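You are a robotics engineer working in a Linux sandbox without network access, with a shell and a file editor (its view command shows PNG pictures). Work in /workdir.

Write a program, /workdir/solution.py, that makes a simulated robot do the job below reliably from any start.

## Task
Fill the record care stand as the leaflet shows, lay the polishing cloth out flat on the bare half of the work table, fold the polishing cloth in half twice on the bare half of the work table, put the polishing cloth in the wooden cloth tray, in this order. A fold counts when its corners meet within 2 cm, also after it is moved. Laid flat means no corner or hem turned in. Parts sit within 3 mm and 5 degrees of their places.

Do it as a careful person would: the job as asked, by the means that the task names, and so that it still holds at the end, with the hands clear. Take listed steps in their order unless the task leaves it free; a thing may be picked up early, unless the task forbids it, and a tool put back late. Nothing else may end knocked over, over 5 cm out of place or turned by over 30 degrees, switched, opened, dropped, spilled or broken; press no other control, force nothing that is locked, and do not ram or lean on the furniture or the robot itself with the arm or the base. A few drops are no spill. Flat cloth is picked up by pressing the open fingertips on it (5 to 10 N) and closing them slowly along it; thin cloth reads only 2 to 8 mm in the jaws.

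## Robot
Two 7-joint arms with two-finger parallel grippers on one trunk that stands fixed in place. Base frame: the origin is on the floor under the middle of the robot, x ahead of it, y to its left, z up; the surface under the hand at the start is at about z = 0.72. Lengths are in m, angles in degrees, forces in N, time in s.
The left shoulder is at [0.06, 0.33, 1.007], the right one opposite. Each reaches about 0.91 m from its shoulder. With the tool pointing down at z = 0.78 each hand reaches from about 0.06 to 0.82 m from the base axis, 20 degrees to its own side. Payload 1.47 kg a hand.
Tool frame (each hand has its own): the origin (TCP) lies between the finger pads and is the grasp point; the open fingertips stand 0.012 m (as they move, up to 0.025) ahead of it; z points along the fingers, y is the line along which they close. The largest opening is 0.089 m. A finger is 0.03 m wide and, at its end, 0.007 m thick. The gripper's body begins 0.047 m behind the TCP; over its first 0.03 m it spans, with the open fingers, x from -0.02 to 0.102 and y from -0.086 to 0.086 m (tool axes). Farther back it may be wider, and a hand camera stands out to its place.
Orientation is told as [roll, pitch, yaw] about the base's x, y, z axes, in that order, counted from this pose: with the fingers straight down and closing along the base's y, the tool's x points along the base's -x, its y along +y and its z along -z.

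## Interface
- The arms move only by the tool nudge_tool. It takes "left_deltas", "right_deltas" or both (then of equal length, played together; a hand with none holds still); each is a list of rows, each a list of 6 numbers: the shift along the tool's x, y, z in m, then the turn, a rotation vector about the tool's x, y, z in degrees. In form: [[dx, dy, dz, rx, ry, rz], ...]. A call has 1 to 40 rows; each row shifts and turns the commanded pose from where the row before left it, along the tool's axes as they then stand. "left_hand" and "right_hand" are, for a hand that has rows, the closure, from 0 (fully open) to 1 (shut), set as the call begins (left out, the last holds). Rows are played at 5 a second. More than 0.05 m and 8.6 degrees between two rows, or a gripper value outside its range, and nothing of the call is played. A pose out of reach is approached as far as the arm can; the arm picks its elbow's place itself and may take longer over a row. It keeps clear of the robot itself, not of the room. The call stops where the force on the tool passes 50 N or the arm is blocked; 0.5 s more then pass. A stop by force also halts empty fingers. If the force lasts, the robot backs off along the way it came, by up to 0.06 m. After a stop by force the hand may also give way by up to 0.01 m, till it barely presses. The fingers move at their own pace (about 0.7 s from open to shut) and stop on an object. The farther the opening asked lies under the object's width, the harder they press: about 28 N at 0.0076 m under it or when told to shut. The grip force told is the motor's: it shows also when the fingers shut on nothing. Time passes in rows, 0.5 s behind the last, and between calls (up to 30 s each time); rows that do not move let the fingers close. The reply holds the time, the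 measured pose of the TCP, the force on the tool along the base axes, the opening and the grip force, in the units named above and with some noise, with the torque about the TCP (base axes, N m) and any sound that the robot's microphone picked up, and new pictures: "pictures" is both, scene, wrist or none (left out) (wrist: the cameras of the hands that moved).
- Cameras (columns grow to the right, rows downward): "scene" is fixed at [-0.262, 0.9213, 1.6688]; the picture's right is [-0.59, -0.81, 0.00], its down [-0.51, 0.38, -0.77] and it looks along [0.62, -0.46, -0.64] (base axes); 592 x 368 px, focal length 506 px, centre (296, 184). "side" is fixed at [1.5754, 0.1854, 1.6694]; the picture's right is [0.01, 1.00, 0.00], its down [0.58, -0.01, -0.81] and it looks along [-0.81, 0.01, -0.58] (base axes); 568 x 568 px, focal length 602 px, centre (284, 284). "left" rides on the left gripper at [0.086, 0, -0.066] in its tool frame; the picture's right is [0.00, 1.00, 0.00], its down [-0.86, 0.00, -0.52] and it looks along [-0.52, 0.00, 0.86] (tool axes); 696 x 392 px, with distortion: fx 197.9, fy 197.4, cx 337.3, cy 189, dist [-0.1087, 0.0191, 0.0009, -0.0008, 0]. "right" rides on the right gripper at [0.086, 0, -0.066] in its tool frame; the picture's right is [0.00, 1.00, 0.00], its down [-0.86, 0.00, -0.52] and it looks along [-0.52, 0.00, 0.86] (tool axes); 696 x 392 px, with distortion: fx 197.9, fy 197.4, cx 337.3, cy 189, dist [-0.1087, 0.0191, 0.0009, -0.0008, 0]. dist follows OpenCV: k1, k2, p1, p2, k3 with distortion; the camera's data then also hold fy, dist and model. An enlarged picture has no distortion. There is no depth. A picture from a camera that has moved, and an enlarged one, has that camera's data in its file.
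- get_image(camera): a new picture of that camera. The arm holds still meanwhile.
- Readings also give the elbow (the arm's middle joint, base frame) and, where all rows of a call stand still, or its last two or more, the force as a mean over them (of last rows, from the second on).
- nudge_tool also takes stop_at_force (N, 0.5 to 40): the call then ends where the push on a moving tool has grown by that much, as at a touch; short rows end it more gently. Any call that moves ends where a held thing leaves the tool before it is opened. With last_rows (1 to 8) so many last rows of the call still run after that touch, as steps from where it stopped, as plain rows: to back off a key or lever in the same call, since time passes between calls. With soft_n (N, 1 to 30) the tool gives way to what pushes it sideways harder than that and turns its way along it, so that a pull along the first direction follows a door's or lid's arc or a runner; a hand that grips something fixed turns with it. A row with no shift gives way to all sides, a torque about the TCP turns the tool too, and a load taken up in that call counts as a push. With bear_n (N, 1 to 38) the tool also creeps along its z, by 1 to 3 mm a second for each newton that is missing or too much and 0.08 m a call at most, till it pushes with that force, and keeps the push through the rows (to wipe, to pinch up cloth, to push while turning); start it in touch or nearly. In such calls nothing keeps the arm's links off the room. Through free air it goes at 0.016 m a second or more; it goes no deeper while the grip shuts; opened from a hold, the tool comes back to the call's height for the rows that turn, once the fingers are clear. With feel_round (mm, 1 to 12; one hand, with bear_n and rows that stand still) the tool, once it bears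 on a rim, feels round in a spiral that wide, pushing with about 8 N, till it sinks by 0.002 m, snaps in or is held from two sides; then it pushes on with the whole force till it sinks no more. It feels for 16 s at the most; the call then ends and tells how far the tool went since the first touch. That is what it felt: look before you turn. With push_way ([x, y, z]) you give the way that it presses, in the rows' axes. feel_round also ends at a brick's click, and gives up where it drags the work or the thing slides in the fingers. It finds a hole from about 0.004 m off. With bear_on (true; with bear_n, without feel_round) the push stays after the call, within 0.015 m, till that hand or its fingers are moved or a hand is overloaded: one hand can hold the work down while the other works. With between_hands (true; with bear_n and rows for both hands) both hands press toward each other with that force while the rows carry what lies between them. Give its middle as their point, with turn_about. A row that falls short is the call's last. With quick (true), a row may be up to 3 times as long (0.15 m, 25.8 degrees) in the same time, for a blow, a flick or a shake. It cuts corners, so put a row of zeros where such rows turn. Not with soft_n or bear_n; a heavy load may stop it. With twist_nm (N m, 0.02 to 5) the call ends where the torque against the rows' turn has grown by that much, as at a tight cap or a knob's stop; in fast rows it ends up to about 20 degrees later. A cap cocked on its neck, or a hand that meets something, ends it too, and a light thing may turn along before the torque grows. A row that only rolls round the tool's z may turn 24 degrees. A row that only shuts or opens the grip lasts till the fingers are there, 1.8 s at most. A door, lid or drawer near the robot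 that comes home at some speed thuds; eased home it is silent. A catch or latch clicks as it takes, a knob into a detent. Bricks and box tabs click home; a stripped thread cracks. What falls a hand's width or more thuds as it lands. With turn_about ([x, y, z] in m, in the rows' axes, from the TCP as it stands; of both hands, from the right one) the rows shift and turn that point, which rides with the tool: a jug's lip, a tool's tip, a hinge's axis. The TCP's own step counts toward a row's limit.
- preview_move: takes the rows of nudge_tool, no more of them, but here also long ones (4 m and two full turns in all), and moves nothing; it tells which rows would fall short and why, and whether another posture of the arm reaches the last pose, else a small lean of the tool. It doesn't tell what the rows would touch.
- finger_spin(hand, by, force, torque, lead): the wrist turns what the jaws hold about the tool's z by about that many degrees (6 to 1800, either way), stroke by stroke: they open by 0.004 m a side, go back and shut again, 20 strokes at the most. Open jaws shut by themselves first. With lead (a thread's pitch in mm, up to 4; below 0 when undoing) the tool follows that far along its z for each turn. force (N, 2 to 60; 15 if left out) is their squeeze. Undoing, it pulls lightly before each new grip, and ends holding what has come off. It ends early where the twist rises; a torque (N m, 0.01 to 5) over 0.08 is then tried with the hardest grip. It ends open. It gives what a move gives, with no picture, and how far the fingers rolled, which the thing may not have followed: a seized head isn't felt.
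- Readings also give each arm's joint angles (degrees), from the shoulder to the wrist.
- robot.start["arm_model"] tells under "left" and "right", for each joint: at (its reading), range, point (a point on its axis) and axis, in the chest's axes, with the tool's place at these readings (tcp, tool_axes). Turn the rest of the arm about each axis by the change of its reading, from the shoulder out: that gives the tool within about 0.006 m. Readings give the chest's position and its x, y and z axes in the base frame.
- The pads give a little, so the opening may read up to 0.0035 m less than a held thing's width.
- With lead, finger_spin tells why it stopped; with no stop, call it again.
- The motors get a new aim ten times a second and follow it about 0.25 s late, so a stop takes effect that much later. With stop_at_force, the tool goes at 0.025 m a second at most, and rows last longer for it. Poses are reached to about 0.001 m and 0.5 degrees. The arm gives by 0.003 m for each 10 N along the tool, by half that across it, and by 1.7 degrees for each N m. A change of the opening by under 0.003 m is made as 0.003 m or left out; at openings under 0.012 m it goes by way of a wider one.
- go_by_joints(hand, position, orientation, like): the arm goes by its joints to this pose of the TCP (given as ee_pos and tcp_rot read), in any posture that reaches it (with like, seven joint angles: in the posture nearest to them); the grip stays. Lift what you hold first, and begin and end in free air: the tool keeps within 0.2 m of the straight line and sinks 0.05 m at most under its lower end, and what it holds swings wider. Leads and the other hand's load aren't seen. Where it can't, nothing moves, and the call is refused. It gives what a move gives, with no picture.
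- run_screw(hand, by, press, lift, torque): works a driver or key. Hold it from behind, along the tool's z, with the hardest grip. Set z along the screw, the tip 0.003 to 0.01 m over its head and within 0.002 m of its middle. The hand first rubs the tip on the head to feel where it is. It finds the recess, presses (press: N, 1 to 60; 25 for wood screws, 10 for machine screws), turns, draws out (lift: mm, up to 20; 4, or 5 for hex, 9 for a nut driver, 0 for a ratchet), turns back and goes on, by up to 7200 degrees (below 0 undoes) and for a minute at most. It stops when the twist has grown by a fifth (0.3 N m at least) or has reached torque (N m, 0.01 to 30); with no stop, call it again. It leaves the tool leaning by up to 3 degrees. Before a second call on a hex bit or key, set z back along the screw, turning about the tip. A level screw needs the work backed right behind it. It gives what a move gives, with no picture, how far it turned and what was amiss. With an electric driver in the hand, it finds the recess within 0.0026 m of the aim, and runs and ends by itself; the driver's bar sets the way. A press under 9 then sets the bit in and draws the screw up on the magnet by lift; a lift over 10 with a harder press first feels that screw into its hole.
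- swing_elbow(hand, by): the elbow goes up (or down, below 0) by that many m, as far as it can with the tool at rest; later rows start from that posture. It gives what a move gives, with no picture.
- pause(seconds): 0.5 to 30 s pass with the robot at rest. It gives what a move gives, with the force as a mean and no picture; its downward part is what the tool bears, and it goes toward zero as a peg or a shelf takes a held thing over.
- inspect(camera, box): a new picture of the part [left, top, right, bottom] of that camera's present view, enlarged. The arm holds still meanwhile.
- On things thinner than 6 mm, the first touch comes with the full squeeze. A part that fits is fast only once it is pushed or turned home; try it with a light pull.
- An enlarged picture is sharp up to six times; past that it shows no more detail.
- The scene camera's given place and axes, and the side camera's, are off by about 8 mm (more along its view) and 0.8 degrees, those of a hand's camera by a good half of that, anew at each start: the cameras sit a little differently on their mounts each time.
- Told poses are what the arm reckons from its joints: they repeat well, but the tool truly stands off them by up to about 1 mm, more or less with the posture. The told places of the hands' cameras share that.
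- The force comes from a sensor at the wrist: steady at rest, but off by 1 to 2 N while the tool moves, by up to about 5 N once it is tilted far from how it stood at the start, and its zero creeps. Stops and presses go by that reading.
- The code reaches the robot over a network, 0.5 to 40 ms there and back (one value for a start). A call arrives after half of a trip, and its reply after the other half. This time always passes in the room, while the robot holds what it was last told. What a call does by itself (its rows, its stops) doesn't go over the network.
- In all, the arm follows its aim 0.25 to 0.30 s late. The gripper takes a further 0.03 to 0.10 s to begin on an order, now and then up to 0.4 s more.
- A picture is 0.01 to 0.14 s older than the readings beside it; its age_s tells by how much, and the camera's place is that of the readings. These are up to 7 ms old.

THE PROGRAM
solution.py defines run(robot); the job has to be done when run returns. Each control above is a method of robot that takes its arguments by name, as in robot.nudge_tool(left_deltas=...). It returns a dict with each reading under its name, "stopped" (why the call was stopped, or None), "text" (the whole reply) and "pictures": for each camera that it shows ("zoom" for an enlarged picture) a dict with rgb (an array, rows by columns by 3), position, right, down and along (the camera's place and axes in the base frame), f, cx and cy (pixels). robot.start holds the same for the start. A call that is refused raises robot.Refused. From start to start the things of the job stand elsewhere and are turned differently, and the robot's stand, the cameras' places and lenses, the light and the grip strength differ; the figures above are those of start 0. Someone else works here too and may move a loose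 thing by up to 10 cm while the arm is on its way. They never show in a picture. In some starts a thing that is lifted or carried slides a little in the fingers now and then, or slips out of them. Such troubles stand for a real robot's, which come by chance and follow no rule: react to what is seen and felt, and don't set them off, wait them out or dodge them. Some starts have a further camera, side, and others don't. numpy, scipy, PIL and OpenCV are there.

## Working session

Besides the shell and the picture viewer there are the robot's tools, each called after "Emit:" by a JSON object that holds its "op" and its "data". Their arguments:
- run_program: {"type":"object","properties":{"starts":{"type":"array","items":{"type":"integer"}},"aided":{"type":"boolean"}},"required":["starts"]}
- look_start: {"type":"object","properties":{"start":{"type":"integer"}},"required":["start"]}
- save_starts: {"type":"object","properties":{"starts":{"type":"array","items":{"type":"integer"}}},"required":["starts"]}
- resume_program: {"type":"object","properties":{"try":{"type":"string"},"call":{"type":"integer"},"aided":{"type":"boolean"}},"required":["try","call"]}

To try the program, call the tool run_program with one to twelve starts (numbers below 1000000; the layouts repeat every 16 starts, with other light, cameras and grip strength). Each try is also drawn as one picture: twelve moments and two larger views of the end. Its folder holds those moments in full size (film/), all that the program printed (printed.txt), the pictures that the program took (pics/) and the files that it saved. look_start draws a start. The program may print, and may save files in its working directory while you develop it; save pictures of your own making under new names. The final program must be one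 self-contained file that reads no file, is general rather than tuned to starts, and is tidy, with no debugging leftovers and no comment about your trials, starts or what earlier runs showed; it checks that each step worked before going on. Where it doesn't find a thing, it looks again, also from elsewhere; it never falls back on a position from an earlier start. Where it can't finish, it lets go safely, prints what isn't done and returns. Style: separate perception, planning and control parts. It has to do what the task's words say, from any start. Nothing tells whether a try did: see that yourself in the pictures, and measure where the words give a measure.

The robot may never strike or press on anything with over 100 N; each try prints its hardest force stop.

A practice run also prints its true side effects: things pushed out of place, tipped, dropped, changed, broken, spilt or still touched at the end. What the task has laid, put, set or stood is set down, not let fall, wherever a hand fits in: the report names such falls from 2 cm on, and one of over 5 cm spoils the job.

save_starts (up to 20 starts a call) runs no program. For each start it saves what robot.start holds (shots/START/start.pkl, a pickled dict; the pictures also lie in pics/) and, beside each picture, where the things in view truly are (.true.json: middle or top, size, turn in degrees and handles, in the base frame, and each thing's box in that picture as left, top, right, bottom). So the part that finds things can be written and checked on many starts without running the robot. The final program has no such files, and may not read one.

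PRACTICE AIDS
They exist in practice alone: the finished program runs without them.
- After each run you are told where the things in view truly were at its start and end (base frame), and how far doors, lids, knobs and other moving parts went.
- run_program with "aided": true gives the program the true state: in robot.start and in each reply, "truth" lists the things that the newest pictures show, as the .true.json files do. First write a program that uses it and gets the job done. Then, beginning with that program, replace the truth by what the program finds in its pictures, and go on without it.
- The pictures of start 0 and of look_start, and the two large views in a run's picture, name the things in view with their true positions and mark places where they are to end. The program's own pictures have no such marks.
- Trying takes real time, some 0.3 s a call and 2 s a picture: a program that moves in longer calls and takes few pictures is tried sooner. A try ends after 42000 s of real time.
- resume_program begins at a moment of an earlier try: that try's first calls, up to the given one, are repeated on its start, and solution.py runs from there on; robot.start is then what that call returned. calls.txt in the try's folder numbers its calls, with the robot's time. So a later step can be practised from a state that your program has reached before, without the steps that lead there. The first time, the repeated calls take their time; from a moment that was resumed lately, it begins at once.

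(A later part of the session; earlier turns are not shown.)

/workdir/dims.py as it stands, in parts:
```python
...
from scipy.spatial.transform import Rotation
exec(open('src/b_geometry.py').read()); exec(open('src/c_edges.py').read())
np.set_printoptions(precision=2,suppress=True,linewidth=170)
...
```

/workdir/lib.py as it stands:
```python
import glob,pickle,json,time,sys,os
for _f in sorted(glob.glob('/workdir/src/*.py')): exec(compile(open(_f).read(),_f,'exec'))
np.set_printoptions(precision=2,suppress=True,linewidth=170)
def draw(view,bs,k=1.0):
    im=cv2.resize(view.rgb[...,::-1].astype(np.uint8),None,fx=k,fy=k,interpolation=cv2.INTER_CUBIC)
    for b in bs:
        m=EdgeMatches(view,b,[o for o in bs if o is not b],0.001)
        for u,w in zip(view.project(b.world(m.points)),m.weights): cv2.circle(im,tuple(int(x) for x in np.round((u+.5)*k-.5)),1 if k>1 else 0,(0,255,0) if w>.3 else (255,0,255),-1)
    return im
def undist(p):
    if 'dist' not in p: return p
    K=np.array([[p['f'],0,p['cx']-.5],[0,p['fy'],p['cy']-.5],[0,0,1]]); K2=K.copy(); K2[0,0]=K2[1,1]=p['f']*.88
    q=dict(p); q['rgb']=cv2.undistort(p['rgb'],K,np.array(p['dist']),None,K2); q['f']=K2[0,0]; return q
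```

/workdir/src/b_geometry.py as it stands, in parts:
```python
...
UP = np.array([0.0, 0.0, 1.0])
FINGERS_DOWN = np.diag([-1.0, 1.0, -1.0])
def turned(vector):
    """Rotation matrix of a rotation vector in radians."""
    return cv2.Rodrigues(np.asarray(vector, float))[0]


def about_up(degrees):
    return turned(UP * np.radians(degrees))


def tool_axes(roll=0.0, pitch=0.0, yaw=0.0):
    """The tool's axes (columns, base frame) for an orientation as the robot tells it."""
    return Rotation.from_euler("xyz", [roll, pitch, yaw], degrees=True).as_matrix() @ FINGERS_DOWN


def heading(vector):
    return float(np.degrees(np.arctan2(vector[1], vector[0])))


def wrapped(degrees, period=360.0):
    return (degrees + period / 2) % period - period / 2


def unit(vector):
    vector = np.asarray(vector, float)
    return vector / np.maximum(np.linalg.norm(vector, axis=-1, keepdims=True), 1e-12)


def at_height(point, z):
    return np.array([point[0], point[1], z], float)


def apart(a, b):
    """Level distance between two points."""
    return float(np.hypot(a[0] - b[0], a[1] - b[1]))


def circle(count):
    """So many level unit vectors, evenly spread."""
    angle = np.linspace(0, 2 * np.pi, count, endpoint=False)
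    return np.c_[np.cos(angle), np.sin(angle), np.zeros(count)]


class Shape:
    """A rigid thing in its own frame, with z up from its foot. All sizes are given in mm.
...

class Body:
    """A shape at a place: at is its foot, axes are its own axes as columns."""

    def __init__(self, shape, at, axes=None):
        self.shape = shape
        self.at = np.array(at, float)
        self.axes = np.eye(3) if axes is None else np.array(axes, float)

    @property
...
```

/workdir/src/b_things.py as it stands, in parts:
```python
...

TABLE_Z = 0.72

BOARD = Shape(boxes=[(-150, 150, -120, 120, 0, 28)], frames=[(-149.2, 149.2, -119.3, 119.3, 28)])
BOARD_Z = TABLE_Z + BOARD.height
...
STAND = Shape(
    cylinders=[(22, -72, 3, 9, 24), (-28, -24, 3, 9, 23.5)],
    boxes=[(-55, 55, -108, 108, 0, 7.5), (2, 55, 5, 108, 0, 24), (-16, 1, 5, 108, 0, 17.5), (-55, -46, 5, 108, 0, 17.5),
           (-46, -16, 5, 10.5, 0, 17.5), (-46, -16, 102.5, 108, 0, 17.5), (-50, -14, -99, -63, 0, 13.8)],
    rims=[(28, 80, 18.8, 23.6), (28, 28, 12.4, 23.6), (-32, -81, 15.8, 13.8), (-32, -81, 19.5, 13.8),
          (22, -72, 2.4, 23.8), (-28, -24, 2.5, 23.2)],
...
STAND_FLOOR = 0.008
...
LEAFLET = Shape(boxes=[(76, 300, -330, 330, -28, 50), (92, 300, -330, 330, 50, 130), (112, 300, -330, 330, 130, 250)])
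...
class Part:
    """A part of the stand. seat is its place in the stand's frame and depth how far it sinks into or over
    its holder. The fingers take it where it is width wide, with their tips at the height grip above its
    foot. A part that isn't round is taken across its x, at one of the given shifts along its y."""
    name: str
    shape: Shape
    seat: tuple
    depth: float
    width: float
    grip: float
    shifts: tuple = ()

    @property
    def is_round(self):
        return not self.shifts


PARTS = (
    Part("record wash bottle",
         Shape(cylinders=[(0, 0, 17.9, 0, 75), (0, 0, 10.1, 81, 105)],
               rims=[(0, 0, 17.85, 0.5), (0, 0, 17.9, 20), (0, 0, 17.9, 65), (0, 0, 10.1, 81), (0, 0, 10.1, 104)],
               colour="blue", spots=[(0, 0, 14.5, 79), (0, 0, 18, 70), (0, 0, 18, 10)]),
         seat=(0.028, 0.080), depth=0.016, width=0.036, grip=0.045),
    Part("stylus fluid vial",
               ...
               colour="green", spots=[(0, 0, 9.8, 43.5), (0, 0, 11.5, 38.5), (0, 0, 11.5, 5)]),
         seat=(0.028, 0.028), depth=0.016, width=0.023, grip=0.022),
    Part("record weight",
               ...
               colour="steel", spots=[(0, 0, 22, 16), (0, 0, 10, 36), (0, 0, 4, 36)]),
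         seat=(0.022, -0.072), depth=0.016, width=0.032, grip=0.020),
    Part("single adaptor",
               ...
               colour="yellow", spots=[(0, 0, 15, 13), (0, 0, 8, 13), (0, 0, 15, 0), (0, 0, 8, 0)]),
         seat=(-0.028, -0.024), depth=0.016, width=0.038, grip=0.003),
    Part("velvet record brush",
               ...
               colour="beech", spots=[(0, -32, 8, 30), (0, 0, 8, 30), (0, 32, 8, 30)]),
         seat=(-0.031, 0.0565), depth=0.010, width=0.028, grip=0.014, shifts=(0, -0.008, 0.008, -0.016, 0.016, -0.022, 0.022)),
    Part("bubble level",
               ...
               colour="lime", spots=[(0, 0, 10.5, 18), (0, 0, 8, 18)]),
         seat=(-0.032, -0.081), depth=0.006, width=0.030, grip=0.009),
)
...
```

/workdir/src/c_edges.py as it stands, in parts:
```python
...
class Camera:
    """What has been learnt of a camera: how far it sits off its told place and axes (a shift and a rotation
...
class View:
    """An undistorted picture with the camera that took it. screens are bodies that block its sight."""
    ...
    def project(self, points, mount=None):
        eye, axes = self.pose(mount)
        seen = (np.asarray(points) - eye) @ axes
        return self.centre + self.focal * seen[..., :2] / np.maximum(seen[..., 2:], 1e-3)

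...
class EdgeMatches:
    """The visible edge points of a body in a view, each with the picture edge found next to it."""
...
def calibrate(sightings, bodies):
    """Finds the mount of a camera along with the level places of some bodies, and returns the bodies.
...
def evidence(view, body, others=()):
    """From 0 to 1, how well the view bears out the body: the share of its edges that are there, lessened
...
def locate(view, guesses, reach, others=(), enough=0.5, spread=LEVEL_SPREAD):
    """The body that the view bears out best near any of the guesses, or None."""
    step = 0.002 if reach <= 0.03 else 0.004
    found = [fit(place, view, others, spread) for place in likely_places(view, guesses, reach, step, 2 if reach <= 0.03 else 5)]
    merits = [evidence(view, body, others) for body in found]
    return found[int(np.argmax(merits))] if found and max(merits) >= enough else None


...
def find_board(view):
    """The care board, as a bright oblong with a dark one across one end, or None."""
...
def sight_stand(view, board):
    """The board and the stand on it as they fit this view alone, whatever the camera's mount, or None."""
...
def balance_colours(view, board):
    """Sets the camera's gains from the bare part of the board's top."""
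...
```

```bash
cd /workdir && python - <<'EOF'
s=open('src/b_geometry.py').read()
a=s.index('class Body:')
s=s[:a]+'''class Pose:
    """A place (at) and a set of axes (columns)."""

    def __init__(self, at, axes=None):
        self.at = np.array(at, float)
        self.axes = np.eye(3) if axes is None else np.array(axes, float)

    def world(self, points):
        return self.at + np.asarray(points) @ self.axes.T

    def local(self, points):
        return (np.asarray(points) - self.at) @ self.axes

    def carrying(self, relative):
        """Where something is that has the given pose relative to this one."""
        return Pose(self.world(relative.at), self.axes @ relative.axes)

    def relative(self, other):
        """The other pose as seen from this one."""
        return Pose(self.local(other.at), self.axes.T @ other.axes)

    def shifted(self, shift):
        return Pose(self.at + shift, self.axes)

    def turn_to(self, other):
        """The rotation vector, in this pose's axes and in degrees, that leads to the other's axes."""
        return Rotation.from_matrix(self.axes.T @ other.axes).as_rotvec(degrees=True)

    def toward(self, other, share):
        return Pose(self.at + share * (other.at - self.at), self.axes @ turned(np.radians(share * self.turn_to(other))))


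class Body(Pose):
    """A shape at a pose: at is its foot."""

    def __init__(self, shape, at, axes=None):
        super().__init__(at, axes)
        self.shape = shape

    @property
    def yaw(self):
        return heading(self.axes[:, 0])

    @property
    def tilt(self):
        return float(np.degrees(np.arccos(np.clip(self.axes[2, 2], -1, 1))))

    @property
    def middle(self):
        return self.world(UP * self.shape.height / 2)

    def put(self, pose):
        return Body(self.shape, pose.at, pose.axes)

    def moved(self, change):
        """The body shifted by change[:3] and turned about its middle by change[3:], both in base axes."""
        turn = turned(change[3:])
        return Body(self.shape, self.middle + change[:3] + turn @ (self.at - self.middle), turn @ self.axes)

    def skin(self, spacing=0.006):
        return self.world(self.shape.skin(spacing))

    def distance(self, points):
        return self.shape.distance(self.local(points))

    def hides(self, points, eye, margin):
        return self.shape.hides(self.local(points), self.local(eye), margin)
'''
open('src/b_geometry.py','w').write(s)
s=open('src/b_things.py').read()
s=s.replace('''    its holder. The fingers take it where it is width wide, with their tips at the height grip above its
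    foot. A part that isn't round is taken across its x, at one of the given shifts along its y."""''','''    its holder. Each of its holds, the best first, is a width and the fingertips' height above its foot.
    A part that isn't round is taken across its x, at one of the given shifts along its y."""''')
s=s.replace("    width: float\n    grip: float\n","    holds: tuple\n")
s=s.replace("width=0.036, grip=0.045","holds=((0.036, 0.045),)").replace("width=0.023, grip=0.022","holds=((0.023, 0.022), (0.023, 0.029), (0.016, 0.047))")
s=s.replace("width=0.032, grip=0.020","holds=((0.032, 0.020),)").replace("width=0.038, grip=0.003","holds=((0.038, 0.003),)")
s=s.replace("width=0.028, grip=0.014, shifts","holds=((0.028, 0.014), (0.028, 0.018)),\n         shifts").replace("width=0.030, grip=0.009","holds=((0.030, 0.0085),)")
s=s.replace('''TABLE_Z = 0.72
''','''TABLE_Z = 0.72
TABLE = Body(Shape(boxes=[(0, 2000, -2000, 2000, -50, 0)]), (0, 0, TABLE_Z))
''')
s+='''
WIDEST_GAP = 0.089
SHOULDERS = {"left": np.array([0.06, 0.33, 1.007]), "right": np.array([0.06, -0.33, 1.007])}
SIDES = {"left": 1.0, "right": -1.0}
HAND_CAMERA = Pose([0.086, 0.0, -0.066], np.c_[[0, 1, 0], [-0.855, 0, -0.518], [-0.518, 0, 0.855]])


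def fingertip_reach(gap):
    """Tool z of the fingertips at an opening: the fingers swing on links and reach farther as they shut."""
    return float(np.sqrt(0.055 ** 2 - (gap / 2 - 0.009) ** 2) - 0.030)


def finger_boxes(gap):
    """The two fingers in the tool's frame, as steps that widen from the tips to the knuckles."""
    tip, half = 1000 * fingertip_reach(gap), 500 * gap
    boxes = []
    for low, high, wide, thick in ((0, 9, 16, 9), (9, 22, 16, 16), (22, 39, 16, 23), (39, 50, 11, 30), (50, 72, 10, 35)):
        boxes += [(-wide, wide, half, half + thick, tip - high, tip - low),
                  (-wide, wide, -half - thick, -half, tip - high, tip - low)]
    return boxes


def hand_shape(gap):
    """The whole gripper in the tool's frame: fingers, links, body, camera, cable box and wrist."""
    links = 58 + 310 * gap
    return Shape(boxes=[*finger_boxes(gap), (-8, 8, -links, links, -80, -48), (-26, 26, -52, 52, -110, -47),
                        (68, 110, -17, 17, -102, -46), (30, 80, -10, 10, -130, -90), (-60, -30, -18, 18, -135, -85)],
                 cylinders=[(0, 0, 50, -260, -110)])
'''
open('src/b_things.py','w').write(s)
EOF
cat > src/e_plan.py <<'EOF'
# ======================================================================================
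# Planning: what the arms reach, how to take a part and which way to go
# ======================================================================================

ARM_LENGTH = 0.638


def stretch(side, pose):
    """How far the arm has to stretch from its shoulder for a pose of the tool."""
    along = pose.axes[:, 2]
    wrist = pose.at - 0.247 * along - SHOULDERS[side]
    return float(np.hypot(wrist @ along, np.linalg.norm(np.cross(wrist, along)) - 0.076))


def tool_yaw(axes):
    return heading(axes[:, 1]) - 90.0


def wrist_turn(side, pose):
    """The tool's yaw, counted outward from the line of the arm. The last joint's stop lies at zero."""
    return (SIDES[side] * (tool_yaw(pose.axes) - heading(pose.at - SHOULDERS[side])) + 20.0) % 360.0 - 20.0


def reachable(side, pose):
    return stretch(side, pose) < ARM_LENGTH and 12 <= wrist_turn(side, pose) <= 215


def within_reach(side, pose):
    """The pose, with the fingers leaning away from the shoulder as much as the arm needs to get there."""
    hinge = np.cross(unit(at_height(pose.at - SHOULDERS[side], 0)), UP)
    for lean in range(0, 61):
        leaned = Pose(pose.at, turned(hinge * np.radians(lean)) @ pose.axes)
        if stretch(side, leaned) < ARM_LENGTH - 0.004:
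            break
    return leaned


def look_pose(side, eye, turn, pitch=10.0):
    """A pose of the tool that has its camera at eye, with the wrist turned by about turn."""
    axes = tool_axes(0, pitch, heading(eye - SHOULDERS[side]) + SIDES[side] * turn)
    return within_reach(side, Pose(eye - axes @ HAND_CAMERA.at, axes))


def clearances(points, obstacles):
    """The least distance of the points from each obstacle."""
    return np.array([obstacle.distance(points).min() for obstacle in obstacles])


def between(side, start, goal, spacing=0.03):
    """Poses from start (left out) to goal, along which the wrist doesn't pass its stop."""
    swing = SIDES[side] * (wrist_turn(side, goal) - wrist_turn(side, start))
    swing += wrapped(heading(goal.at - SHOULDERS[side]) - heading(start.at - SHOULDERS[side]))
    unswung = Pose(goal.at, about_up(-swing) @ goal.axes)
    count = 1 + int(max(np.linalg.norm(goal.at - start.at) / spacing, abs(swing) / 15))
    poses = [(share, start.toward(unswung, share)) for share in np.linspace(0, 1, count + 1)[1:]]
    return [Pose(pose.at, about_up(share * swing) @ pose.axes) for share, pose in poses]


def route(side, start, goal, skin, obstacles, margin):
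    """Waypoints up, across and down, as low as keeps the skin (points in the tool's frame) off the obstacles."""
    for floor in np.arange(min(start.at[2], goal.at[2]), 1.1, 0.008):
        ends = [Pose(at_height(pose.at, max(pose.at[2], floor)), pose.axes) for pose in (start, goal)]
        across = [ends[0], *between(side, *ends)]
        if all(clearances(pose.world(skin), obstacles).min() > margin for pose in across):
            break
    return [*across, goal]


@dataclass
class Grasp:
    """pose is the tool's pose relative to the part; width is the part's width between the fingers."""
    pose: Pose
    width: float

    @property
    def opening(self):
        return self.width + 0.012


def grasp_choices(part):
    """All the ways to take an upright part from above, each with a cost for being less sure."""
    for rank, (width, height) in enumerate(part.holds):
        for pitch in (0, -4, -8, -12, -16, -20, -25, 8, 16):
            lean = np.radians(abs(pitch))
            for yaw in range(0, 360, 6) if part.is_round else (90, 270):
                axes = tool_axes(0, pitch, yaw)
                for shift in part.shifts or (0.0,):
                    pad = np.array([0, shift, height + 0.016 * np.sin(lean) + 0.005 * np.cos(lean)])
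                    at = pad - axes[:, 2] * (fingertip_reach(width) - 0.005)
                    yield Grasp(Pose(at, axes), width), 4 * rank + 0.4 * abs(pitch) + 150 * abs(shift)


def plan_grasp(side, part, origin, destination, obstacles):
    """The grasp that leaves the hand the most room both where the part is and where it goes, or None."""
    skins, best, least = {}, None, np.inf
    choices = [(grasp, cost + 0.02 * abs(wrist_turn(side, destination.carrying(grasp.pose)) - 45))
               for grasp, cost in grasp_choices(part)]
    for grasp, cost in sorted(choices, key=lambda choice: choice[1]):
        if cost >= least:
            break
        ends = [origin.carrying(grasp.pose), destination.carrying(grasp.pose)]
        if not all(reachable(side, end.shifted(UP * rise)) for end in ends for rise in (0, 0.05)):
            continue
        if grasp.width not in skins:
            skins[grasp.width] = hand_shape(grasp.opening).skin(0.009)
        rooms = np.concatenate([clearances(np.vstack([end.world(skins[grasp.width]) + UP * rise for rise in (0, 0.025)]), obstacles)
                                for end in ends])
        cost += (0.3 * (1000 * np.maximum(0.011 - rooms, 0)) ** 2).sum()
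        if rooms.min() > -0.001 and cost < least:
            best, least = grasp, cost
    return best
EOF
cat > src/g_control.py <<'EOF'
# ======================================================================================
# Control: moving the hands and taking pictures
# ======================================================================================

class Setback(Exception):
    """A step didn't work, but may work when it is tried again."""


class Unfinished(Exception):
    """The job can't be carried on."""


class Rig:
    """The robot, with its latest readings. Poses are in the base frame."""

    def __init__(self, robot):
        self.robot = robot
        self.readings = dict(robot.start)
        self.lenses = robot.start["pictures"]
        self.cameras = {name: Camera() for name in self.lenses}

    def call(self, control, **arguments):
        reply = getattr(self.robot, control)(**arguments)
        self.readings.update(reply)
        return reply

    def pose(self, side):
        return Pose(self.readings[f"{side}_ee_pos"], tool_axes(*self.readings[f"{side}_tcp_rot"]))

    def gap(self, side):
        return self.readings[f"{side}_finger_gap"]

    def force(self, side):
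        return np.array(self.readings[f"{side}_wrist_force"])

    def move(self, paths, speed=0.2, gaps=None, rest=2, **options):
        """Moves each hand of paths through its waypoints (as many for each), starting and ending gently.
        gaps are openings to take as the move begins. Returns why the move was stopped, or None."""
        tracks = {side: [self.pose(side), *path] for side, path in paths.items()}
        legs = np.max([[max(np.linalg.norm(b.at - a.at) * 5 / speed, np.linalg.norm(a.turn_to(b)) / 7.5) + 1e-6
                        for a, b in zip(track, track[1:])] for track in tracks.values()], axis=0)
        marks = np.r_[0, np.cumsum(legs)]
        count = int(np.ceil(marks[-1])) + (2 if marks[-1] > 1 else 0)
        paces = np.minimum(np.minimum(np.arange(count) + 1, count - np.arange(count)) / 3, 1)
        places = np.interp(np.cumsum(paces) / paces.sum() * marks[-1], marks, np.arange(len(marks)))
        rows = {}
        for side, track in tracks.items():
            legs_reached = np.minimum(places.astype(int), len(track) - 2)
            poses = [track[0], *(track[leg].toward(track[leg + 1], place - leg) for leg, place in zip(legs_reached, places))]
            rows[side] = [[*map(float, a.local(b.at)), *map(float, a.turn_to(b))] for a, b in zip(poses, poses[1:])]
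        return self.play({side: rows[side] + [[0.0] * 6] * rest for side in rows}, gaps, **options)

    def play(self, rows, gaps=None, **options):
        closures = {f"{side}_hand": float(np.clip(1 - gap / WIDEST_GAP, 0, 1)) for side, gap in (gaps or {}).items()}
        for first in range(0, len(next(iter(rows.values()))), 40):
            deltas = {f"{side}_deltas": side_rows[first:first + 40] for side, side_rows in rows.items()}
            stopped = self.call("nudge_tool", **deltas, **closures, **options)["stopped"]
            if stopped:
                return stopped
            closures = {}
        return None

    def hold(self, sides, rows=2, gap=None, **options):
        """Keeps the hands still for some rows, while their fingers go to the opening gap if one is given."""
        return self.play({side: [[0.0] * 6] * rows for side in sides}, None if gap is None else dict.fromkeys(sides, gap), **options)

    def settle(self, side, goal, tolerance=0.0003):
        """Takes out what is left between the hand and a goal that it has nearly reached."""
        for _ in range(3):
            if np.linalg.norm(self.pose(side).at - goal.at) < tolerance:
                break
            self.move({side: [goal]}, speed=0.05)

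    def take_posture(self, side, position, yaw):
        """Goes by the joints to a pose in free air, with the elbow up and the last joint on its outer side."""
        joints = [0, 0, 0, 90, 0, 90, -135]
        self.call("go_by_joints", hand=side, position=position, orientation=[0, 0, yaw], like=joints)

    def look(self, name, points=None):
        """A view from a camera, enlarged to the given points, or of all that it sees."""
        lens = self.lenses[name]
        size = np.array(lens["rgb"].shape[1::-1])
        low, high = np.zeros(2), size
        if points is not None:
            camera = (self.pose(name).carrying(HAND_CAMERA) if name in SIDES
                      else Pose(lens["position"], np.c_[lens["right"], lens["down"], lens["along"]]))
            seen = camera.local(points)
            pixels = seen[:, :2] / np.maximum(seen[:, 2:], 0.02)
            squared = np.minimum((pixels ** 2).sum(axis=1, keepdims=True), 4.0)
            k1, k2 = lens.get("dist", (0, 0))[:2]
            pixels = np.clip(pixels * (1 + k1 * squared + k2 * squared ** 2) * lens["f"] + [lens["cx"], lens["cy"]], 0, size)
            half = size / 2 * np.clip((np.ptp(pixels, axis=0) / size).max(), 0.17, 1.0)
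            middle = np.clip((pixels.min(axis=0) + pixels.max(axis=0)) / 2, half, size - half)
            low, high = middle - half, middle + half
        picture = self.call("inspect", camera=name, box=[int(round(edge)) for edge in (*low, *high)])["pictures"]["zoom"]
        hands = [Body(Shape(boxes=finger_boxes(self.gap(side))) if side == name else hand_shape(self.gap(side)),
                      self.pose(side).at, self.pose(side).axes) for side in SIDES]
        return View(picture, self.cameras[name], hands)
EOF
cat > src/h_stand.py <<'EOF'
# ======================================================================================
# The job, step 1: filling the stand
# ======================================================================================

PARKED = {"left": ([0.40, 0.33, 1.05], 45), "right": ([0.40, -0.25, 1.05], -30)}


def around(point, half, height=0.0):
    """The corners of a level square about a point, and of the same square higher up."""
    return np.array([point + [x, y, z] for x in (-half, half) for y in (-half, half) for z in (0, height)])


class StandWork:
    """Finds the board, the stand and the parts, and puts the parts in their places with the left hand."""

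    side = "left"

    def __init__(self, rig):
        self.rig = rig
        self.board = self.stand = None
        self.parts = {}

    # ---- what is where ----

    def things(self, but=None):
        """The stand and the parts as last seen."""
        return [self.stand, *(body for part, body in self.parts.items() if part is not but)]

    def obstacles(self, but=None):
        return [Body(LEAFLET, self.stand.at, self.stand.axes), *self.things(but)]

    def seat(self, part):
        return Body(part.shape, self.stand.world([*part.seat, STAND_FLOOR]), self.stand.axes)

    def is_seated(self, part):
        body, seat = self.parts.get(part), self.seat(part)
        return (body is not None and np.linalg.norm(body.at - seat.at) < 0.0025 and body.tilt < 4
                and (part.is_round or abs(wrapped(body.yaw - seat.yaw, 180)) < 4))

    def travel(self, goal, held=None, gap=None, speed=0.2):
        """Goes to goal over all that stands about. held is the part in the hand and its pose in the tool's frame."""
        skin = hand_shape(max(self.rig.gap(self.side), gap or 0)).skin(0.015)
        obstacles = [TABLE]
        if self.stand is not None:
            obstacles += [self.board, *self.things(held and held[0])]
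        if held:
            skin = np.vstack([skin, held[1].world(held[0].shape.skin(0.008))])
        path = route(self.side, self.rig.pose(self.side), goal, skin, obstacles, 0.010 if held else 0.025)
        stopped = self.rig.move({self.side: path}, speed, None if gap is None else {self.side: gap})
        if stopped:
            raise Setback(stopped)

    def look_at_board(self, offset, turn):
        """A view of the whole board from a camera place given in the board's frame."""
        self.travel(look_pose(self.side, self.board.world(offset), turn), gap=WIDEST_GAP)
        return self.rig.look(self.side, around(at_height(self.board.at, BOARD_Z), 0.16))

    def find_stand(self):
        """Finds the board and the stand, and with them how the hand's camera sits."""
        for eye, turn in (([0.34, 0.34, 1.12], 40), ([0.36, 0.55, 1.12], 20), ([0.36, 0.15, 1.12], 60), ([0.5, 0.4, 1.15], 90)):
            self.travel(look_pose(self.side, np.array(eye), turn), gap=WIDEST_GAP)
            self.board = find_board(self.rig.look(self.side))
            if self.board is None:
                continue
            sightings = []
            for offset, wrist in (([-0.16, -0.13, 0.34], 30), ([-0.16, 0.13, 0.34], 25), ([0.0, 0.06, 0.33], 150), ([-0.02, -0.15, 0.31], 95)):
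                view = self.look_at_board(offset, wrist)
                if not sightings:
                    balance_colours(view, self.board)
                seen = sight_stand(view, self.board)
                if seen:
                    sightings.append((view, seen))
            if len(sightings) >= 3:
                stand = sightings[0][1][1]
                self.board, self.stand = calibrate(sightings, [self.board, Body(STAND, at_height(stand.at, BOARD_Z), about_up(stand.yaw))])
                if all(evidence(view, self.stand) > 0.4 for view, _ in sightings):
                    for view, _ in sightings:
                        self.note_parts(view, [part for part in PARTS if part not in self.parts])
                    return
                self.rig.cameras[self.side].mount, self.stand = np.zeros(6), None
        raise Unfinished("the record care stand wasn't found")

    def note_parts(self, view, parts):
        """Searches the view for the parts, in their places and all round the board."""
        for part in parts:
            others = self.things(part)
            body = locate(view, [self.seat(part)], 0.002, others, 0.6)
            for level in (BOARD_Z, TABLE_Z):
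                if body is None:
                    guesses = [Body(part.shape, at_height(self.board.at, level), axes) for axes in self.upright_ways(part)]
                    body = locate(view, guesses, 0.26, others, 0.55)
                    if body is not None and (self.board.distance(body.at[None] + 0.0)[0] < 0.004) != (level == BOARD_Z):
                        body = None
            if body is not None:
                self.parts[part] = body

    def upright_ways(self, part):
        return [about_up(self.stand.yaw + turn) for turn in ([0] if part.is_round else range(-90, 90, 9))]

    def find_part(self, part):
        """Looks for a part from one side after another."""
        self.parts.pop(part, None)
        for offset, turn in (([-0.14, -0.10, 0.33], 40), ([-0.16, 0.13, 0.33], 25), ([0.0, -0.12, 0.33], 110), ([-0.2, 0.0, 0.42], 30)):
            self.travel(look_pose(self.side, self.board.world(offset), turn), gap=WIDEST_GAP)
            view = self.rig.look(self.side, around(at_height(self.board.at, BOARD_Z), 0.22))
            self.note_parts(view, [part])
            if part in self.parts:
                return
        raise Setback(f"the {part.name} isn't to be seen")

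    def confirm(self, part, body, reach=0.006):
        """The part as a close look shows it near where body is, or None."""
        view = self.rig.look(self.side, np.vstack([body.skin(0.02), around(body.at, 0.04)]))
        return locate(view, [body], reach, self.things(part), 0.45)

    # ---- handling a part ----

    def pick(self, part):
        """Takes a part. Returns its pose in the tool's frame and the grasp."""
        for _ in range(4):
            body = self.parts[part]
            grasp = plan_grasp(self.side, part, body, self.seat(part), self.obstacles(part))
            if grasp is None:
                raise Setback(f"there is no room to take the {part.name}")
            rise = part.shape.height - (grasp.pose.at[2] - 0.025) + 0.02
            self.travel(body.carrying(grasp.pose).shifted(UP * rise), gap=grasp.opening)
            seen = self.confirm(part, body)
            if seen is None:
                self.find_part(part)
                continue
            self.parts[part] = seen
            if apart(seen.at, body.at) < 0.004:
                break
        else:
            raise Setback(f"the {part.name} doesn't stay where it is seen")
        goal = Pose(seen.at, body.axes if part.is_round else seen.axes).carrying(grasp.pose)
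        if self.rig.move({self.side: [goal.shifted(UP * (rise - 0.012)), goal]}, 0.05, stop_at_force=5):
            raise Setback(f"the fingers met something on the way to the {part.name}")
        self.rig.settle(self.side, goal, 0.0006)
        self.rig.hold([self.side], 4, grasp.width - 0.012)
        if not -0.005 < self.rig.gap(self.side) - grasp.width < 0.003:
            raise Setback(f"the {part.name} isn't between the fingers")
        held = self.confirm(part, seen, 0.003) or seen
        return self.rig.pose(self.side).relative(held), grasp

    def aim(self, part, in_hand, grasp):
        """Looks at the held part and at its place. Returns the tool's pose with the part seated, and the part's
        pose in the tool's frame."""
        tool = self.rig.pose(self.side)
        if self.rig.gap(self.side) < grasp.width - 0.006:
            raise Setback(f"the {part.name} has slipped out")
        held = self.parts[part].put(tool.carrying(in_hand))
        view = self.rig.look(self.side, np.vstack([held.skin(0.02), around(self.seat(part).at, 0.045)]))
        stand = fit(self.stand, view, [held, *self.things(part)[1:]], searches=(0.002, 0.0015, 0.001))
        if evidence(view, stand, [held, *self.things(part)[1:]]) < 0.35:
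            raise Setback("the stand isn't where it was")
        free = fit(held, view, [stand], np.array([0.003, 0.003, 0.003, 0.05, 0.05, 0.0 if part.is_round else 0.03]), (0.004, 0.003, 0.002, 0.001, 0.001))
        self.log_aim(part, view, held, free, stand)
        seat = Pose(stand.world([*part.seat, STAND_FLOOR]), stand.axes)
        return seat.carrying(in_hand.relative(Pose(np.zeros(3)))), in_hand

    def insert(self, part, goal):
        """Lowers the held part into its place, feeling for it if it lands on the rim."""
        above = goal.shifted(UP * (part.depth + 0.003))
        self.rig.move({self.side: [above]}, 0.04)
        self.rig.settle(self.side, above)
        self.rig.move({self.side: [goal.shifted(UP * -0.003)]}, 0.012, rest=0, stop_at_force=3)
        if self.rig.pose(self.side).at[2] > goal.at[2] + 0.0025:
            down = [float(way) for way in -UP @ self.rig.pose(self.side).axes]
            self.rig.hold([self.side], 4, bear_n=6, feel_round=3, push_way=down)
        if self.rig.pose(self.side).at[2] > goal.at[2] + 0.0025:
            raise Setback(f"the {part.name} doesn't go into its place")

    def put_in(self, part):
        in_hand, grasp = self.pick(part)
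        goal = self.seat(part).carrying(in_hand.relative(Pose(np.zeros(3))))
        self.travel(goal.shifted(UP * (part.depth + 0.014)), (part, in_hand), speed=0.12)
        goal, in_hand = self.aim(part, in_hand, grasp)
        self.insert(part, goal)
        self.rig.hold([self.side], 3, grasp.opening - 0.003)
        self.rig.move({self.side: [self.rig.pose(self.side).shifted(UP * (part.shape.height - grasp.pose.at[2] + 0.045))]}, 0.08)
        self.parts[part] = self.confirm(part, self.seat(part), 0.002) or self.seat(part)

    def fill(self):
        self.find_stand()
        for part in PARTS:
            if part not in self.parts:
                self.find_part(part)
            self.put_in(part)
EOF
cat > src/z_run.py <<'EOF'
def run(robot):
    rig = Rig(robot)
    rig.move({"right": [Pose(PARKED["right"][0], tool_axes(0, 0, PARKED["right"][1]))]})
    rig.take_posture("left", *PARKED["left"])
    StandWork(rig).fill()
EOF
cat > dbg.py <<'EOF'


# ---- development logging (not part of the final file) ----
import time as _time, pickle as _pickle, traceback as _tb
np.set_printoptions(precision=1, suppress=True, linewidth=200)
_T0 = _time.time(); _LOG = []; _N = [0]; _RIG = [None]; _TRUTH = {}
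def log(*a):
    with open('log.txt', 'a') as f: print('%5.1f' % (_RIG[0].readings['time'] if _RIG[0] else 0), *a, file=f)
def _draw(view, bs, name):
    im = view.rgb[..., ::-1].astype(np.uint8).copy()
    for b in bs:
        m = EdgeMatches(view, b, [o for o in bs if o is not b], 0.001)
        for u, w in zip(view.project(b.world(m.points)), m.weights): cv2.circle(im, tuple(int(x) for x in np.round(u)), 1, (0, 255, 0) if w > .3 else (255, 0, 255), -1)
    cv2.imwrite('d%03d_%s.png' % (_N[0], name), im)
_call = Rig.call
def _logged(self, control, **a):
    _RIG[0] = self; r = _call(self, control, **a); _N[0] += 1
    t = r.get('truth')
    if t: _TRUTH.update({x['name']: x for x in (t['things'] if isinstance(t, dict) else t)})
    if control == 'inspect':
        _pickle.dump((r['pictures']['zoom'], a['camera'], self.cameras[a['camera']].mount, self.cameras[a['camera']].gains, {s: (self.pose(s).at, self.pose(s).axes, self.gap(s)) for s in SIDES}, dict(_TRUTH)), open('v%03d.pkl' % _N[0], 'wb'))
        log('#%d look' % _N[0], a['camera'])
    else:
        sides = [s for s in SIDES if s + '_deltas' in a or a.get('hand') == s]
        log('#%d' % _N[0], control[:5], len(a.get('left_deltas') or a.get('right_deltas') or []), {k: (round(v, 2) if isinstance(v, float) else v) for k, v in a.items() if 'deltas' not in k and k != 'push_way'} or '',
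            *['%s %s %s gap %.1f g%.0f F%s' % (s[0], self.pose(s).at * 1000, np.array(self.readings[s + '_tcp_rot']), self.gap(s) * 1000, self.readings[s + '_grip_force'], self.force(s)) for s in sides], ('STOP ' + r['stopped'][:60]) if r.get('stopped') else '')
        if 'feel_round' in a or 'sound' in r and r['sound']: log('   ', r['text'][:300].replace('\n', ' '), r.get('sound'))
    return r
Rig.call = _logged
def _wrap(cls, name, after=None):
    f = getattr(cls, name)
    def g(self, *a, **k):
        log('>', name, *[x.name for x in a if isinstance(x, Part)])
        try: r = f(self, *a, **k)
        except Setback as e: log('< SETBACK', name, e); raise
        if after: after(self, r, *a)
        return r
    setattr(cls, name, g)
def _err(name, body):
    t = _TRUTH.get(name)
    return (body.middle - t['centre']) * 1000 if t else None
def _after_stand(self, r):
    log('mount', self.rig.cameras['left'].mount * 1000, 'stand', _err('record care stand', self.stand), round(self.stand.yaw, 2), [(_err(p.name, b)) for p, b in self.parts.items()])
_wrap(StandWork, 'find_stand', _after_stand)
for _n in ('find_part', 'pick', 'insert'): _wrap(StandWork, _n)
_wrap(StandWork, 'confirm', lambda self, r, part, body, *a: log('  confirm', None if r is None else ((r.at - body.at) * 1000, _err(part.name, r))))
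def _log_aim(self, part, view, held, free, stand):
    _draw(view, [free, stand], 'aim')
    log('  aim: slide', (free.at - held.at) * 1000, held.turn_to(free), 'ev %.2f %.2f' % (evidence(view, held, [stand]), evidence(view, free, [stand])), 'seat shift', (stand.world([*part.seat, 0]) - self.stand.world([*part.seat, 0])) * 1000, 'ev %.2f' % evidence(view, stand, [held]))
StandWork.log_aim = _log_aim
_run = run
def run(robot):
    try: _run(robot)
    except Exception: log(_tb.format_exc()); print(_tb.format_exc()[-600:])
    log('done real %.0f' % (_time.time() - _T0))
EOF
cat > build.py <<'EOF'
import glob,sys
# build.py final | build.py [extra files...]
parts=[open(f).read().strip('\n') for f in sorted(glob.glob('/workdir/src/*.py'))]
text='\n\n\n'.join(parts)+'\n'
if sys.argv[1:]!=['final']:
    for f in sys.argv[1:]: text+='\n\n'+open(f).read()
    text+=open('/workdir/dbg.py').read()
open('/workdir/solution.py','w').write(text); compile(text,'solution.py','exec'); print(len(text.splitlines()),'lines')
EOF
python build.py && cat > t.py <<'EOF'
from lib import *
class R: pass
for bx,by in ((.515,.38),(.665,.53),(.665,.38),(.515,.53)):
    w=StandWork(None); w.board=Body(BOARD,[bx,by,.72]); w.stand=Body(STAND,[bx+.085,by,BOARD_Z])
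    for p,o in zip(PARTS,((-.12,.085),(-.2,-.095),(-.125,0),(-.202,-.034),(-.203,.066),(-.13,-.085))): w.parts[p]=Body(p.shape,w.stand.world([*o,0]),about_up(0 if p.is_round else 4))
    for p in PARTS:
        t=time.time(); g=plan_grasp('left',p,w.parts[p],w.seat(p),w.obstacles(p))
        if g is None: print(p.name,None)
        else:
            sk=hand_shape(g.opening).skin(.004)
            print(bx,by,p.name[-10:],Rotation.from_matrix(g.pose.axes@FINGERS_DOWN).as_euler('xyz',degrees=True),g.pose.at*1000,g.width,[round(1000*clearances(e.carrying(g.pose).world(sk),w.obstacles(p)).min(),1) for e in (w.parts[p],w.seat(p))],round(time.time()-t,1))
        w.parts[p]=w.seat(p)
EOF
python t.py
```

```text
1072 lines
0.515 0.38 ash bottle [ 0.  0. 36.] [ 0.    0.   69.26] 0.036 [np.float64(36.0), np.float64(12.4)] 0.2
0.515 0.38 fluid vial [ 0. -8. 54.] [-1.63 -2.25 55.93] 0.023 [np.float64(26.0), np.float64(8.0)] 6.8
0.515 0.38 ord weight [ 0.  0. 42.] [ 0.    0.   44.55] 0.032 [np.float64(23.6), np.float64(12.1)] 0.1
0.515 0.38 le adaptor [ 0.  0. 96.] [ 0.    0.   27.08] 0.038 [np.float64(32.5), np.float64(5.0)] 4.6
0.515 0.38 cord brush [ 0.  0. 90.] [  0.   -22.    42.77] 0.028 [np.float64(79.8), np.float64(1.1)] 1.9
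0.515 0.38 bble level [  0. -25.  42.] [-6.18 -5.56 37.62] 0.03 [np.float64(45.6), np.float64(6.0)] 4.8
0.665 0.53 ash bottle [  0. -16.  42.] [-3.94 -3.55 72.73] 0.036 [np.float64(37.5), np.float64(19.0)] 0.1
0.665 0.53 fluid vial [  0. -16.  60.] [-2.75 -4.76 57.39] 0.023 [np.float64(30.8), np.float64(9.9)] 0.9
0.665 0.53 ord weight [-0. -4. 42.] [-1.01 -0.91 45.61] 0.032 [np.float64(22.8), np.float64(13.4)] 0.1
0.665 0.53 le adaptor [ 0.  0. 96.] [ 0.    0.   27.08] 0.038 [np.float64(32.5), np.float64(5.0)] 3.1
0.665 0.53 cord brush [ 0.  0. 90.] [  0.   -22.    42.77] 0.028 [np.float64(79.8), np.float64(1.1)] 1.4
0.665 0.53 bble level [  0. -25.  42.] [-6.18 -5.56 37.62] 0.03 [np.float64(45.6), np.float64(6.0)] 3.8
0.665 0.38 ash bottle [ 0. -8. 48.] [-1.79 -1.99 71.25] 0.036 [np.float64(40.1), np.float64(10.8)] 0.1
0.665 0.38 fluid vial [ 0. -8. 54.] [-1.63 -2.25 55.93] 0.023 [np.float64(26.0), np.float64(8.0)] 1.9
0.665 0.38 ord weight [-0. -4. 42.] [-1.01 -0.91 45.61] 0.032 [np.float64(22.8), np.float64(13.4)] 0.1
0.665 0.38 le adaptor [ 0.  0. 96.] [ 0.    0.   27.08] 0.038 [np.float64(32.5), np.float64(5.0)] 3.8
0.665 0.38 cord brush [ 0.  0. 90.] [  0.   -22.    42.77] 0.028 [np.float64(79.8), np.float64(1.1)] 2.1
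0.665 0.38 bble level [  0. -25.  42.] [-6.18 -5.56 37.62] 0.03 [np.float64(45.6), np.float64(6.0)] 3.9
0.515 0.53 ash bottle [ 0. -8. 48.] [-1.79 -1.99 71.25] 0.036 [np.float64(40.1), np.float64(10.8)] 1.1
0.515 0.53 fluid vial [  0. -16.  60.] [-2.75 -4.76 57.39] 0.023 [np.float64(30.8), np.float64(9.9)] 7.4
0.515 0.53 ord weight [ 0.  0. 42.] [ 0.    0.   44.55] 0.032 [np.float64(23.6), np.float64(12.1)] 0.2
0.515 0.53 le adaptor [ 0.  0. 96.] [ 0.    0.   27.08] 0.038 [np.float64(32.5), np.float64(5.0)] 4.6
0.515 0.53 cord brush [ 0.  0. 90.] [  0.   -22.    42.77] 0.028 [np.float64(79.8), np.float64(1.1)] 2.0
0.515 0.53 bble level [  0. -25.  42.] [-6.18 -5.56 37.62] 0.03 [np.float64(45.6), np.float64(6.0)] 5.1
```

```bash
cd /workdir && python - <<'EOF'
s=open('src/e_plan.py').read()
s=s.replace('''        return self.width + 0.012
''','''        return self.width + 0.014

    @property
    def release(self):
        return self.width + 0.006
''')
s=s.replace('''            skins[grasp.width] = hand_shape(grasp.opening).skin(0.009)
        rooms = np.concatenate([clearances(np.vstack([end.world(skins[grasp.width]) + UP * rise for rise in (0, 0.025)]), obstacles)
                                for end in ends])
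        cost += (0.3 * (1000 * np.maximum(0.011 - rooms, 0)) ** 2).sum()
''','''            skins[grasp.width] = [hand_shape(gap).skin(0.009) for gap in (grasp.opening, grasp.release)]
        rooms = np.array([clearances(np.vstack([end.world(skin), end.world(skin) + UP * 0.025]), obstacles)
                          for end, skin in zip(ends, skins[grasp.width])])
        cost += (0.3 * (1000 * np.maximum(wanted - rooms, 0)) ** 2).sum()
''')
s=s.replace('''    skins, best, least = {}, None, np.inf
''','''    skins, best, least = {}, None, np.inf
    wanted = np.array([0.003 if obstacle.shape is STAND else 0.011 for obstacle in obstacles])
''')
open('src/e_plan.py','w').write(s)
s=open('src/h_stand.py').read()
s=s.replace("grasp.opening - 0.003","grasp.release")
open('src/h_stand.py','w').write(s)
EOF
python t.py | head -6 && python build.py
```

```text
0.515 0.38 ash bottle [ 0.  0. 36.] [ 0.    0.   69.26] 0.036 [np.float64(35.6), np.float64(12.4)] 0.2
0.515 0.38 fluid vial [ 0. -8. 54.] [-1.63 -2.25 48.93] 0.023 [np.float64(20.5), np.float64(6.8)] 1.8
0.515 0.38 ord weight [ 0.  0. 42.] [ 0.    0.   44.55] 0.032 [np.float64(23.2), np.float64(11.4)] 0.1
0.515 0.38 le adaptor [  0.   0. 102.] [ 0.    0.   27.08] 0.038 [np.float64(36.0), np.float64(4.6)] 0.3
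0.515 0.38 cord brush [ 0.  0. 90.] [  0.   -22.    42.77] 0.028 [np.float64(79.8), np.float64(0.1)] 2.0
0.515 0.38 bble level [ 0. -8. 12.] [-2.68 -0.57 35.16] 0.03 [np.float64(53.1), np.float64(4.2)] 1.8
1077 lines
```

Emit:
{"op": "run_program", "data": {"starts": [0,3,5,10], "aided": true}}

```text
start 0: the program ran to its end; ended at 145 s after 88 calls; force stops 0; side effects: none; picture: runs/012_start0/film.png
truly, at the start (base frame, m): record wash bottle middle [0.53, 0.615, 0.8], turned -90.0 degrees; stylus fluid vial middle [0.45, 0.435, 0.78], turned -90.0 degrees; record weight middle [0.525, 0.53, 0.766], turned -90.0 degrees; single adaptor middle [0.448, 0.496, 0.754], turned -90.0 degrees; velvet record brush middle [0.447, 0.596, 0.763], turned -86.0 degrees; bubble level middle [0.52, 0.445, 0.757], turned -90.0 degrees; polishing cloth middle [0.554, 0.234, 0.742], its own corners [[0.574, 0.213, 0.721], [0.636, 0.168, 0.725], [0.55, 0.274, 0.721], [0.449, 0.256, 0.721]], 21% lying open; bare half of the work table top [0.65, 0.46, 0.72], turned -90.0 degrees; tray top [0.518, -0.177, 0.725], turned -98.0 degrees; wooden cloth tray middle [0.518, -0.177, 0.731], turned -98.0 degrees; cream care board middle [0.565, 0.53, 0.734], turned -90.0 degrees; record care stand middle [0.65, 0.53, 0.76], turned -90.0 degrees
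truly, at the end (base frame, m): record wash bottle middle [0.679, 0.61, 0.808], turned -90.0 degrees; stylus fluid vial middle [0.679, 0.558, 0.788], turned -90.0 degrees; record weight middle [0.672, 0.458, 0.774], turned -90.0 degrees; single adaptor middle [0.622, 0.506, 0.762], turned -90.0 degrees; velvet record brush middle [0.447, 0.596, 0.763], turned -86.0 degrees; bubble level middle [0.52, 0.445, 0.757], turned -90.0 degrees; polishing cloth middle [0.554, 0.234, 0.742], its own corners [[0.574, 0.213, 0.721], [0.636, 0.168, 0.725], [0.55, 0.274, 0.721], [0.449, 0.256, 0.721]], 21% lying open; bare half of the work table top [0.65, 0.46, 0.72], turned -90.0 degrees; tray top [0.518, -0.177, 0.725], turned -98.0 degrees; cream care board middle [0.565, 0.53, 0.734], turned -90.0 degrees; record care stand middle [0.65, 0.53, 0.76], turned -90.0 degrees; wooden cloth tray middle [0.518, -0.177, 0.731], turned -98.0 degrees; leaflet middle [0.871, 0.395, 0.853], turned -77.0 degrees
bot)
         ~~~~^^^^^^^
  File "solution.py", line 1022, in run
    StandWork(rig).fill()
    ~~~~~~~~~~~~~~~~~~~^^
  File "solution.py", line 1015, in fill
    self.put_in(part)
    ~~~~~~~~~~~^^^^^^
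  File "solution.py", line 1001, in put_in
    in_hand, grasp = self.pick(part)
                     ~~~~~~~~~^^^^^^
  File "solution.py", line 1056, in g
    try: r = f(self, *a, **k)
             ~^^^^^^^^^^^^^^^
  File "solution.py", line 961, in pick
    raise Setback(f"the {part.name} doesn't stay where it is seen")
<run_path>.Setback: the velvet record brush doesn't stay where it is seen

start 3: the program ran to its end; ended at 178 s after 107 calls; force stops 0; side effects: rc level is still touched; picture: runs/012_start3/film.png
truly, at the start (base frame, m): record wash bottle middle [0.63, 0.565, 0.8], turned -90.0 degrees; stylus fluid vial middle [0.55, 0.385, 0.78], turned -90.0 degrees; record weight middle [0.625, 0.48, 0.766], turned -90.0 degrees; single adaptor middle [0.548, 0.446, 0.754], turned -90.0 degrees; velvet record brush middle [0.547, 0.546, 0.763], turned -86.0 degrees; bubble level middle [0.62, 0.395, 0.757], turned -90.0 degrees; polishing cloth middle [0.654, 0.184, 0.742], its own corners [[0.674, 0.163, 0.721], [0.736, 0.118, 0.725], [0.65, 0.224, 0.721], [0.549, 0.206, 0.721]], 21% lying open; bare half of the work table top [0.75, 0.41, 0.72], turned -90.0 degrees; tray top [0.617, -0.22, 0.725], turned -90.0 degrees; wooden cloth tray middle [0.617, -0.22, 0.731], turned -90.0 degrees; cream care board middle [0.665, 0.48, 0.734], turned -90.0 degrees
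truly, at the end (base frame, m): record wash bottle middle [0.777, 0.559, 0.808], turned -90.0 degrees; stylus fluid vial middle [0.778, 0.509, 0.788], turned -90.0 degrees; record weight middle [0.772, 0.408, 0.774], turned -90.0 degrees; single adaptor middle [0.722, 0.456, 0.762], turned -90.0 degrees; velvet record brush middle [0.719, 0.551, 0.777], turned -90.0 degrees; bubble level middle [0.717, 0.399, 0.785], turned -90.0 degrees; polishing cloth middle [0.654, 0.184, 0.742], its own corners [[0.674, 0.163, 0.721], [0.736, 0.118, 0.725], [0.65, 0.224, 0.721], [0.549, 0.206, 0.721]], 21% lying open; bare half of the work table top [0.75, 0.41, 0.72], turned -90.0 degrees; tray top [0.617, -0.22, 0.725], turned -90.0 degrees; record care stand middle [0.75, 0.48, 0.76], turned -90.0 degrees; cream care board middle [0.665, 0.48, 0.734], turned -90.0 degrees; leaflet middle [0.95, 0.368, 0.853], turned -90.0 degrees; wooden cloth tray middle [0.617, -0.22, 0.731], turned -90.0 degrees
Traceback (most recent call last):
  File "solution.py", line 1075, in run
    try: _run(robot)
         ~~~~^^^^^^^
  File "solution.py", line 1022, in run
    StandWork(rig).fill()
    ~~~~~~~~~~~~~~~~~~~^^
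  File "solution.py", line 1015, in fill
    self.put_in(part)
    ~~~~~~~~~~~^^^^^^
  File "solution.py", line 1004, in put_in
    goal, in_hand = self.aim(part, in_hand, grasp)
                    ~~~~~~~~^^^^^^^^^^^^^^^^^^^^^^
  File "solution.py", line 982, in aim
    raise Setback("the stand isn't where it was")
<run_path>.Setback: the stand isn't where it was

start 5: the program ran to its end; ended at 174 s after 108 calls; force stops 0; side effects: none; picture: runs/012_start5/film.png
truly, at the start (base frame, m): record wash bottle middle [0.48, 0.565, 0.8], turned -90.0 degrees; stylus fluid vial middle [0.4, 0.385, 0.78], turned -90.0 degrees; record weight middle [0.475, 0.48, 0.766], turned -90.0 degrees; single adaptor middle [0.398, 0.446, 0.754], turned -90.0 degrees; velvet record brush middle [0.397, 0.546, 0.763], turned -86.0 degrees; bubble level middle [0.47, 0.395, 0.757], turned -90.0 degrees; polishing cloth middle [0.504, 0.184, 0.742], its own corners [[0.524, 0.163, 0.721], [0.586, 0.118, 0.725], [0.5, 0.224, 0.721], [0.399, 0.206, 0.721]], 21% lying open; bare half of the work table top [0.6, 0.41, 0.72], turned -90.0 degrees; tray top [0.453, -0.154, 0.725], turned -92.0 degrees; cream care board middle [0.515, 0.48, 0.734], turned -90.0 degrees; record care stand middle [0.6, 0.48, 0.76], turned -90.0 degrees; wooden cloth tray middle [0.453, -0.154, 0.731], turned -92.0 degrees
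truly, at the end (base frame, m): record wash bottle middle [0.628, 0.56, 0.808], turned -92.0 degrees; stylus fluid vial middle [0.628, 0.507, 0.788], turned -90.0 degrees; record weight middle [0.621, 0.407, 0.774], turned -90.0 degrees; single adaptor middle [0.573, 0.456, 0.762], turned -91.0 degrees; velvet record brush middle [0.569, 0.536, 0.771], turned -90.0 degrees; bubble level middle [0.567, 0.399, 0.765], turned -90.0 degrees; polishing cloth middle [0.504, 0.184, 0.742], its own corners [[0.524, 0.163, 0.721], [0.586, 0.118, 0.725], [0.5, 0.224, 0.721], [0.399, 0.206, 0.721]], 21% lying open; bare half of the work table top [0.6, 0.41, 0.72], turned -90.0 degrees; tray top [0.453, -0.154, 0.725], turned -92.0 degrees; record care stand middle [0.6, 0.48, 0.76], turned -90.0 degrees; cream care board middle [0.515, 0.48, 0.734], turned -90.0 degrees; leaflet middle [0.846, 0.334, 0.853], turned -93.0 degrees; wooden cloth tray middle [0.453, -0.154, 0.731], turned -92.0 degrees; badge tray middle [0.67, -0.31, 0.732], turned -90.0 degrees; pin badge middle [0.698, -0.26, 0.727], turned -97.0 degrees; pin badge middle [0.697, -0.31, 0.727], turned -96.0 degrees

start 10: the program ran to its end; ended at 178 s after 112 calls; force stops 0; side effects: none; picture: runs/012_start10/film.png
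truly, at the start (base frame, m): record wash bottle middle [0.53, 0.465, 0.8], turned -90.0 degrees; stylus fluid vial middle [0.45, 0.285, 0.78], turned -90.0 degrees; record weight middle [0.525, 0.38, 0.766], turned -90.0 degrees; single adaptor middle [0.448, 0.346, 0.754], turned -90.0 degrees; velvet record brush middle [0.447, 0.446, 0.763], turned -86.0 degrees; bubble level middle [0.52, 0.295, 0.757], turned -90.0 degrees; polishing cloth middle [0.554, 0.084, 0.742], its own corners [[0.574, 0.063, 0.721], [0.636, 0.018, 0.725], [0.55, 0.124, 0.721], [0.448, 0.106, 0.721]], 21% lying open; bare half of the work table top [0.65, 0.31, 0.72], turned -90.0 degrees; tray top [0.525, -0.285, 0.725], turned -90.0 degrees; cream care board middle [0.565, 0.38, 0.734], turned -90.0 degrees; record care stand middle [0.65, 0.38, 0.76], turned -90.0 degrees
truly, at the end (base frame, m): record wash bottle middle [0.678, 0.459, 0.808], turned -90.0 degrees; stylus fluid vial middle [0.678, 0.408, 0.788], turned -90.0 degrees; record weight middle [0.672, 0.307, 0.774], turned -90.0 degrees; single adaptor middle [0.623, 0.356, 0.762], turned -90.0 degrees; velvet record brush middle [0.619, 0.436, 0.771], turned -90.0 degrees; bubble level middle [0.618, 0.299, 0.765], turned -90.0 degrees; polishing cloth middle [0.554, 0.084, 0.742], its own corners [[0.574, 0.063, 0.721], [0.636, 0.018, 0.725], [0.55, 0.124, 0.721], [0.448, 0.106, 0.721]], 21% lying open; bare half of the work table top [0.65, 0.31, 0.72], turned -90.0 degrees; tray top [0.525, -0.285, 0.725], turned -90.0 degrees; record care stand middle [0.65, 0.38, 0.76], turned -90.0 degrees; cream care board middle [0.565, 0.38, 0.734], turned -90.0 degrees; leaflet middle [0.889, 0.19, 0.853], turned -98.0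 degrees; wooden cloth tray middle [0.525, -0.285, 0.731], turned -90.0 degrees
```

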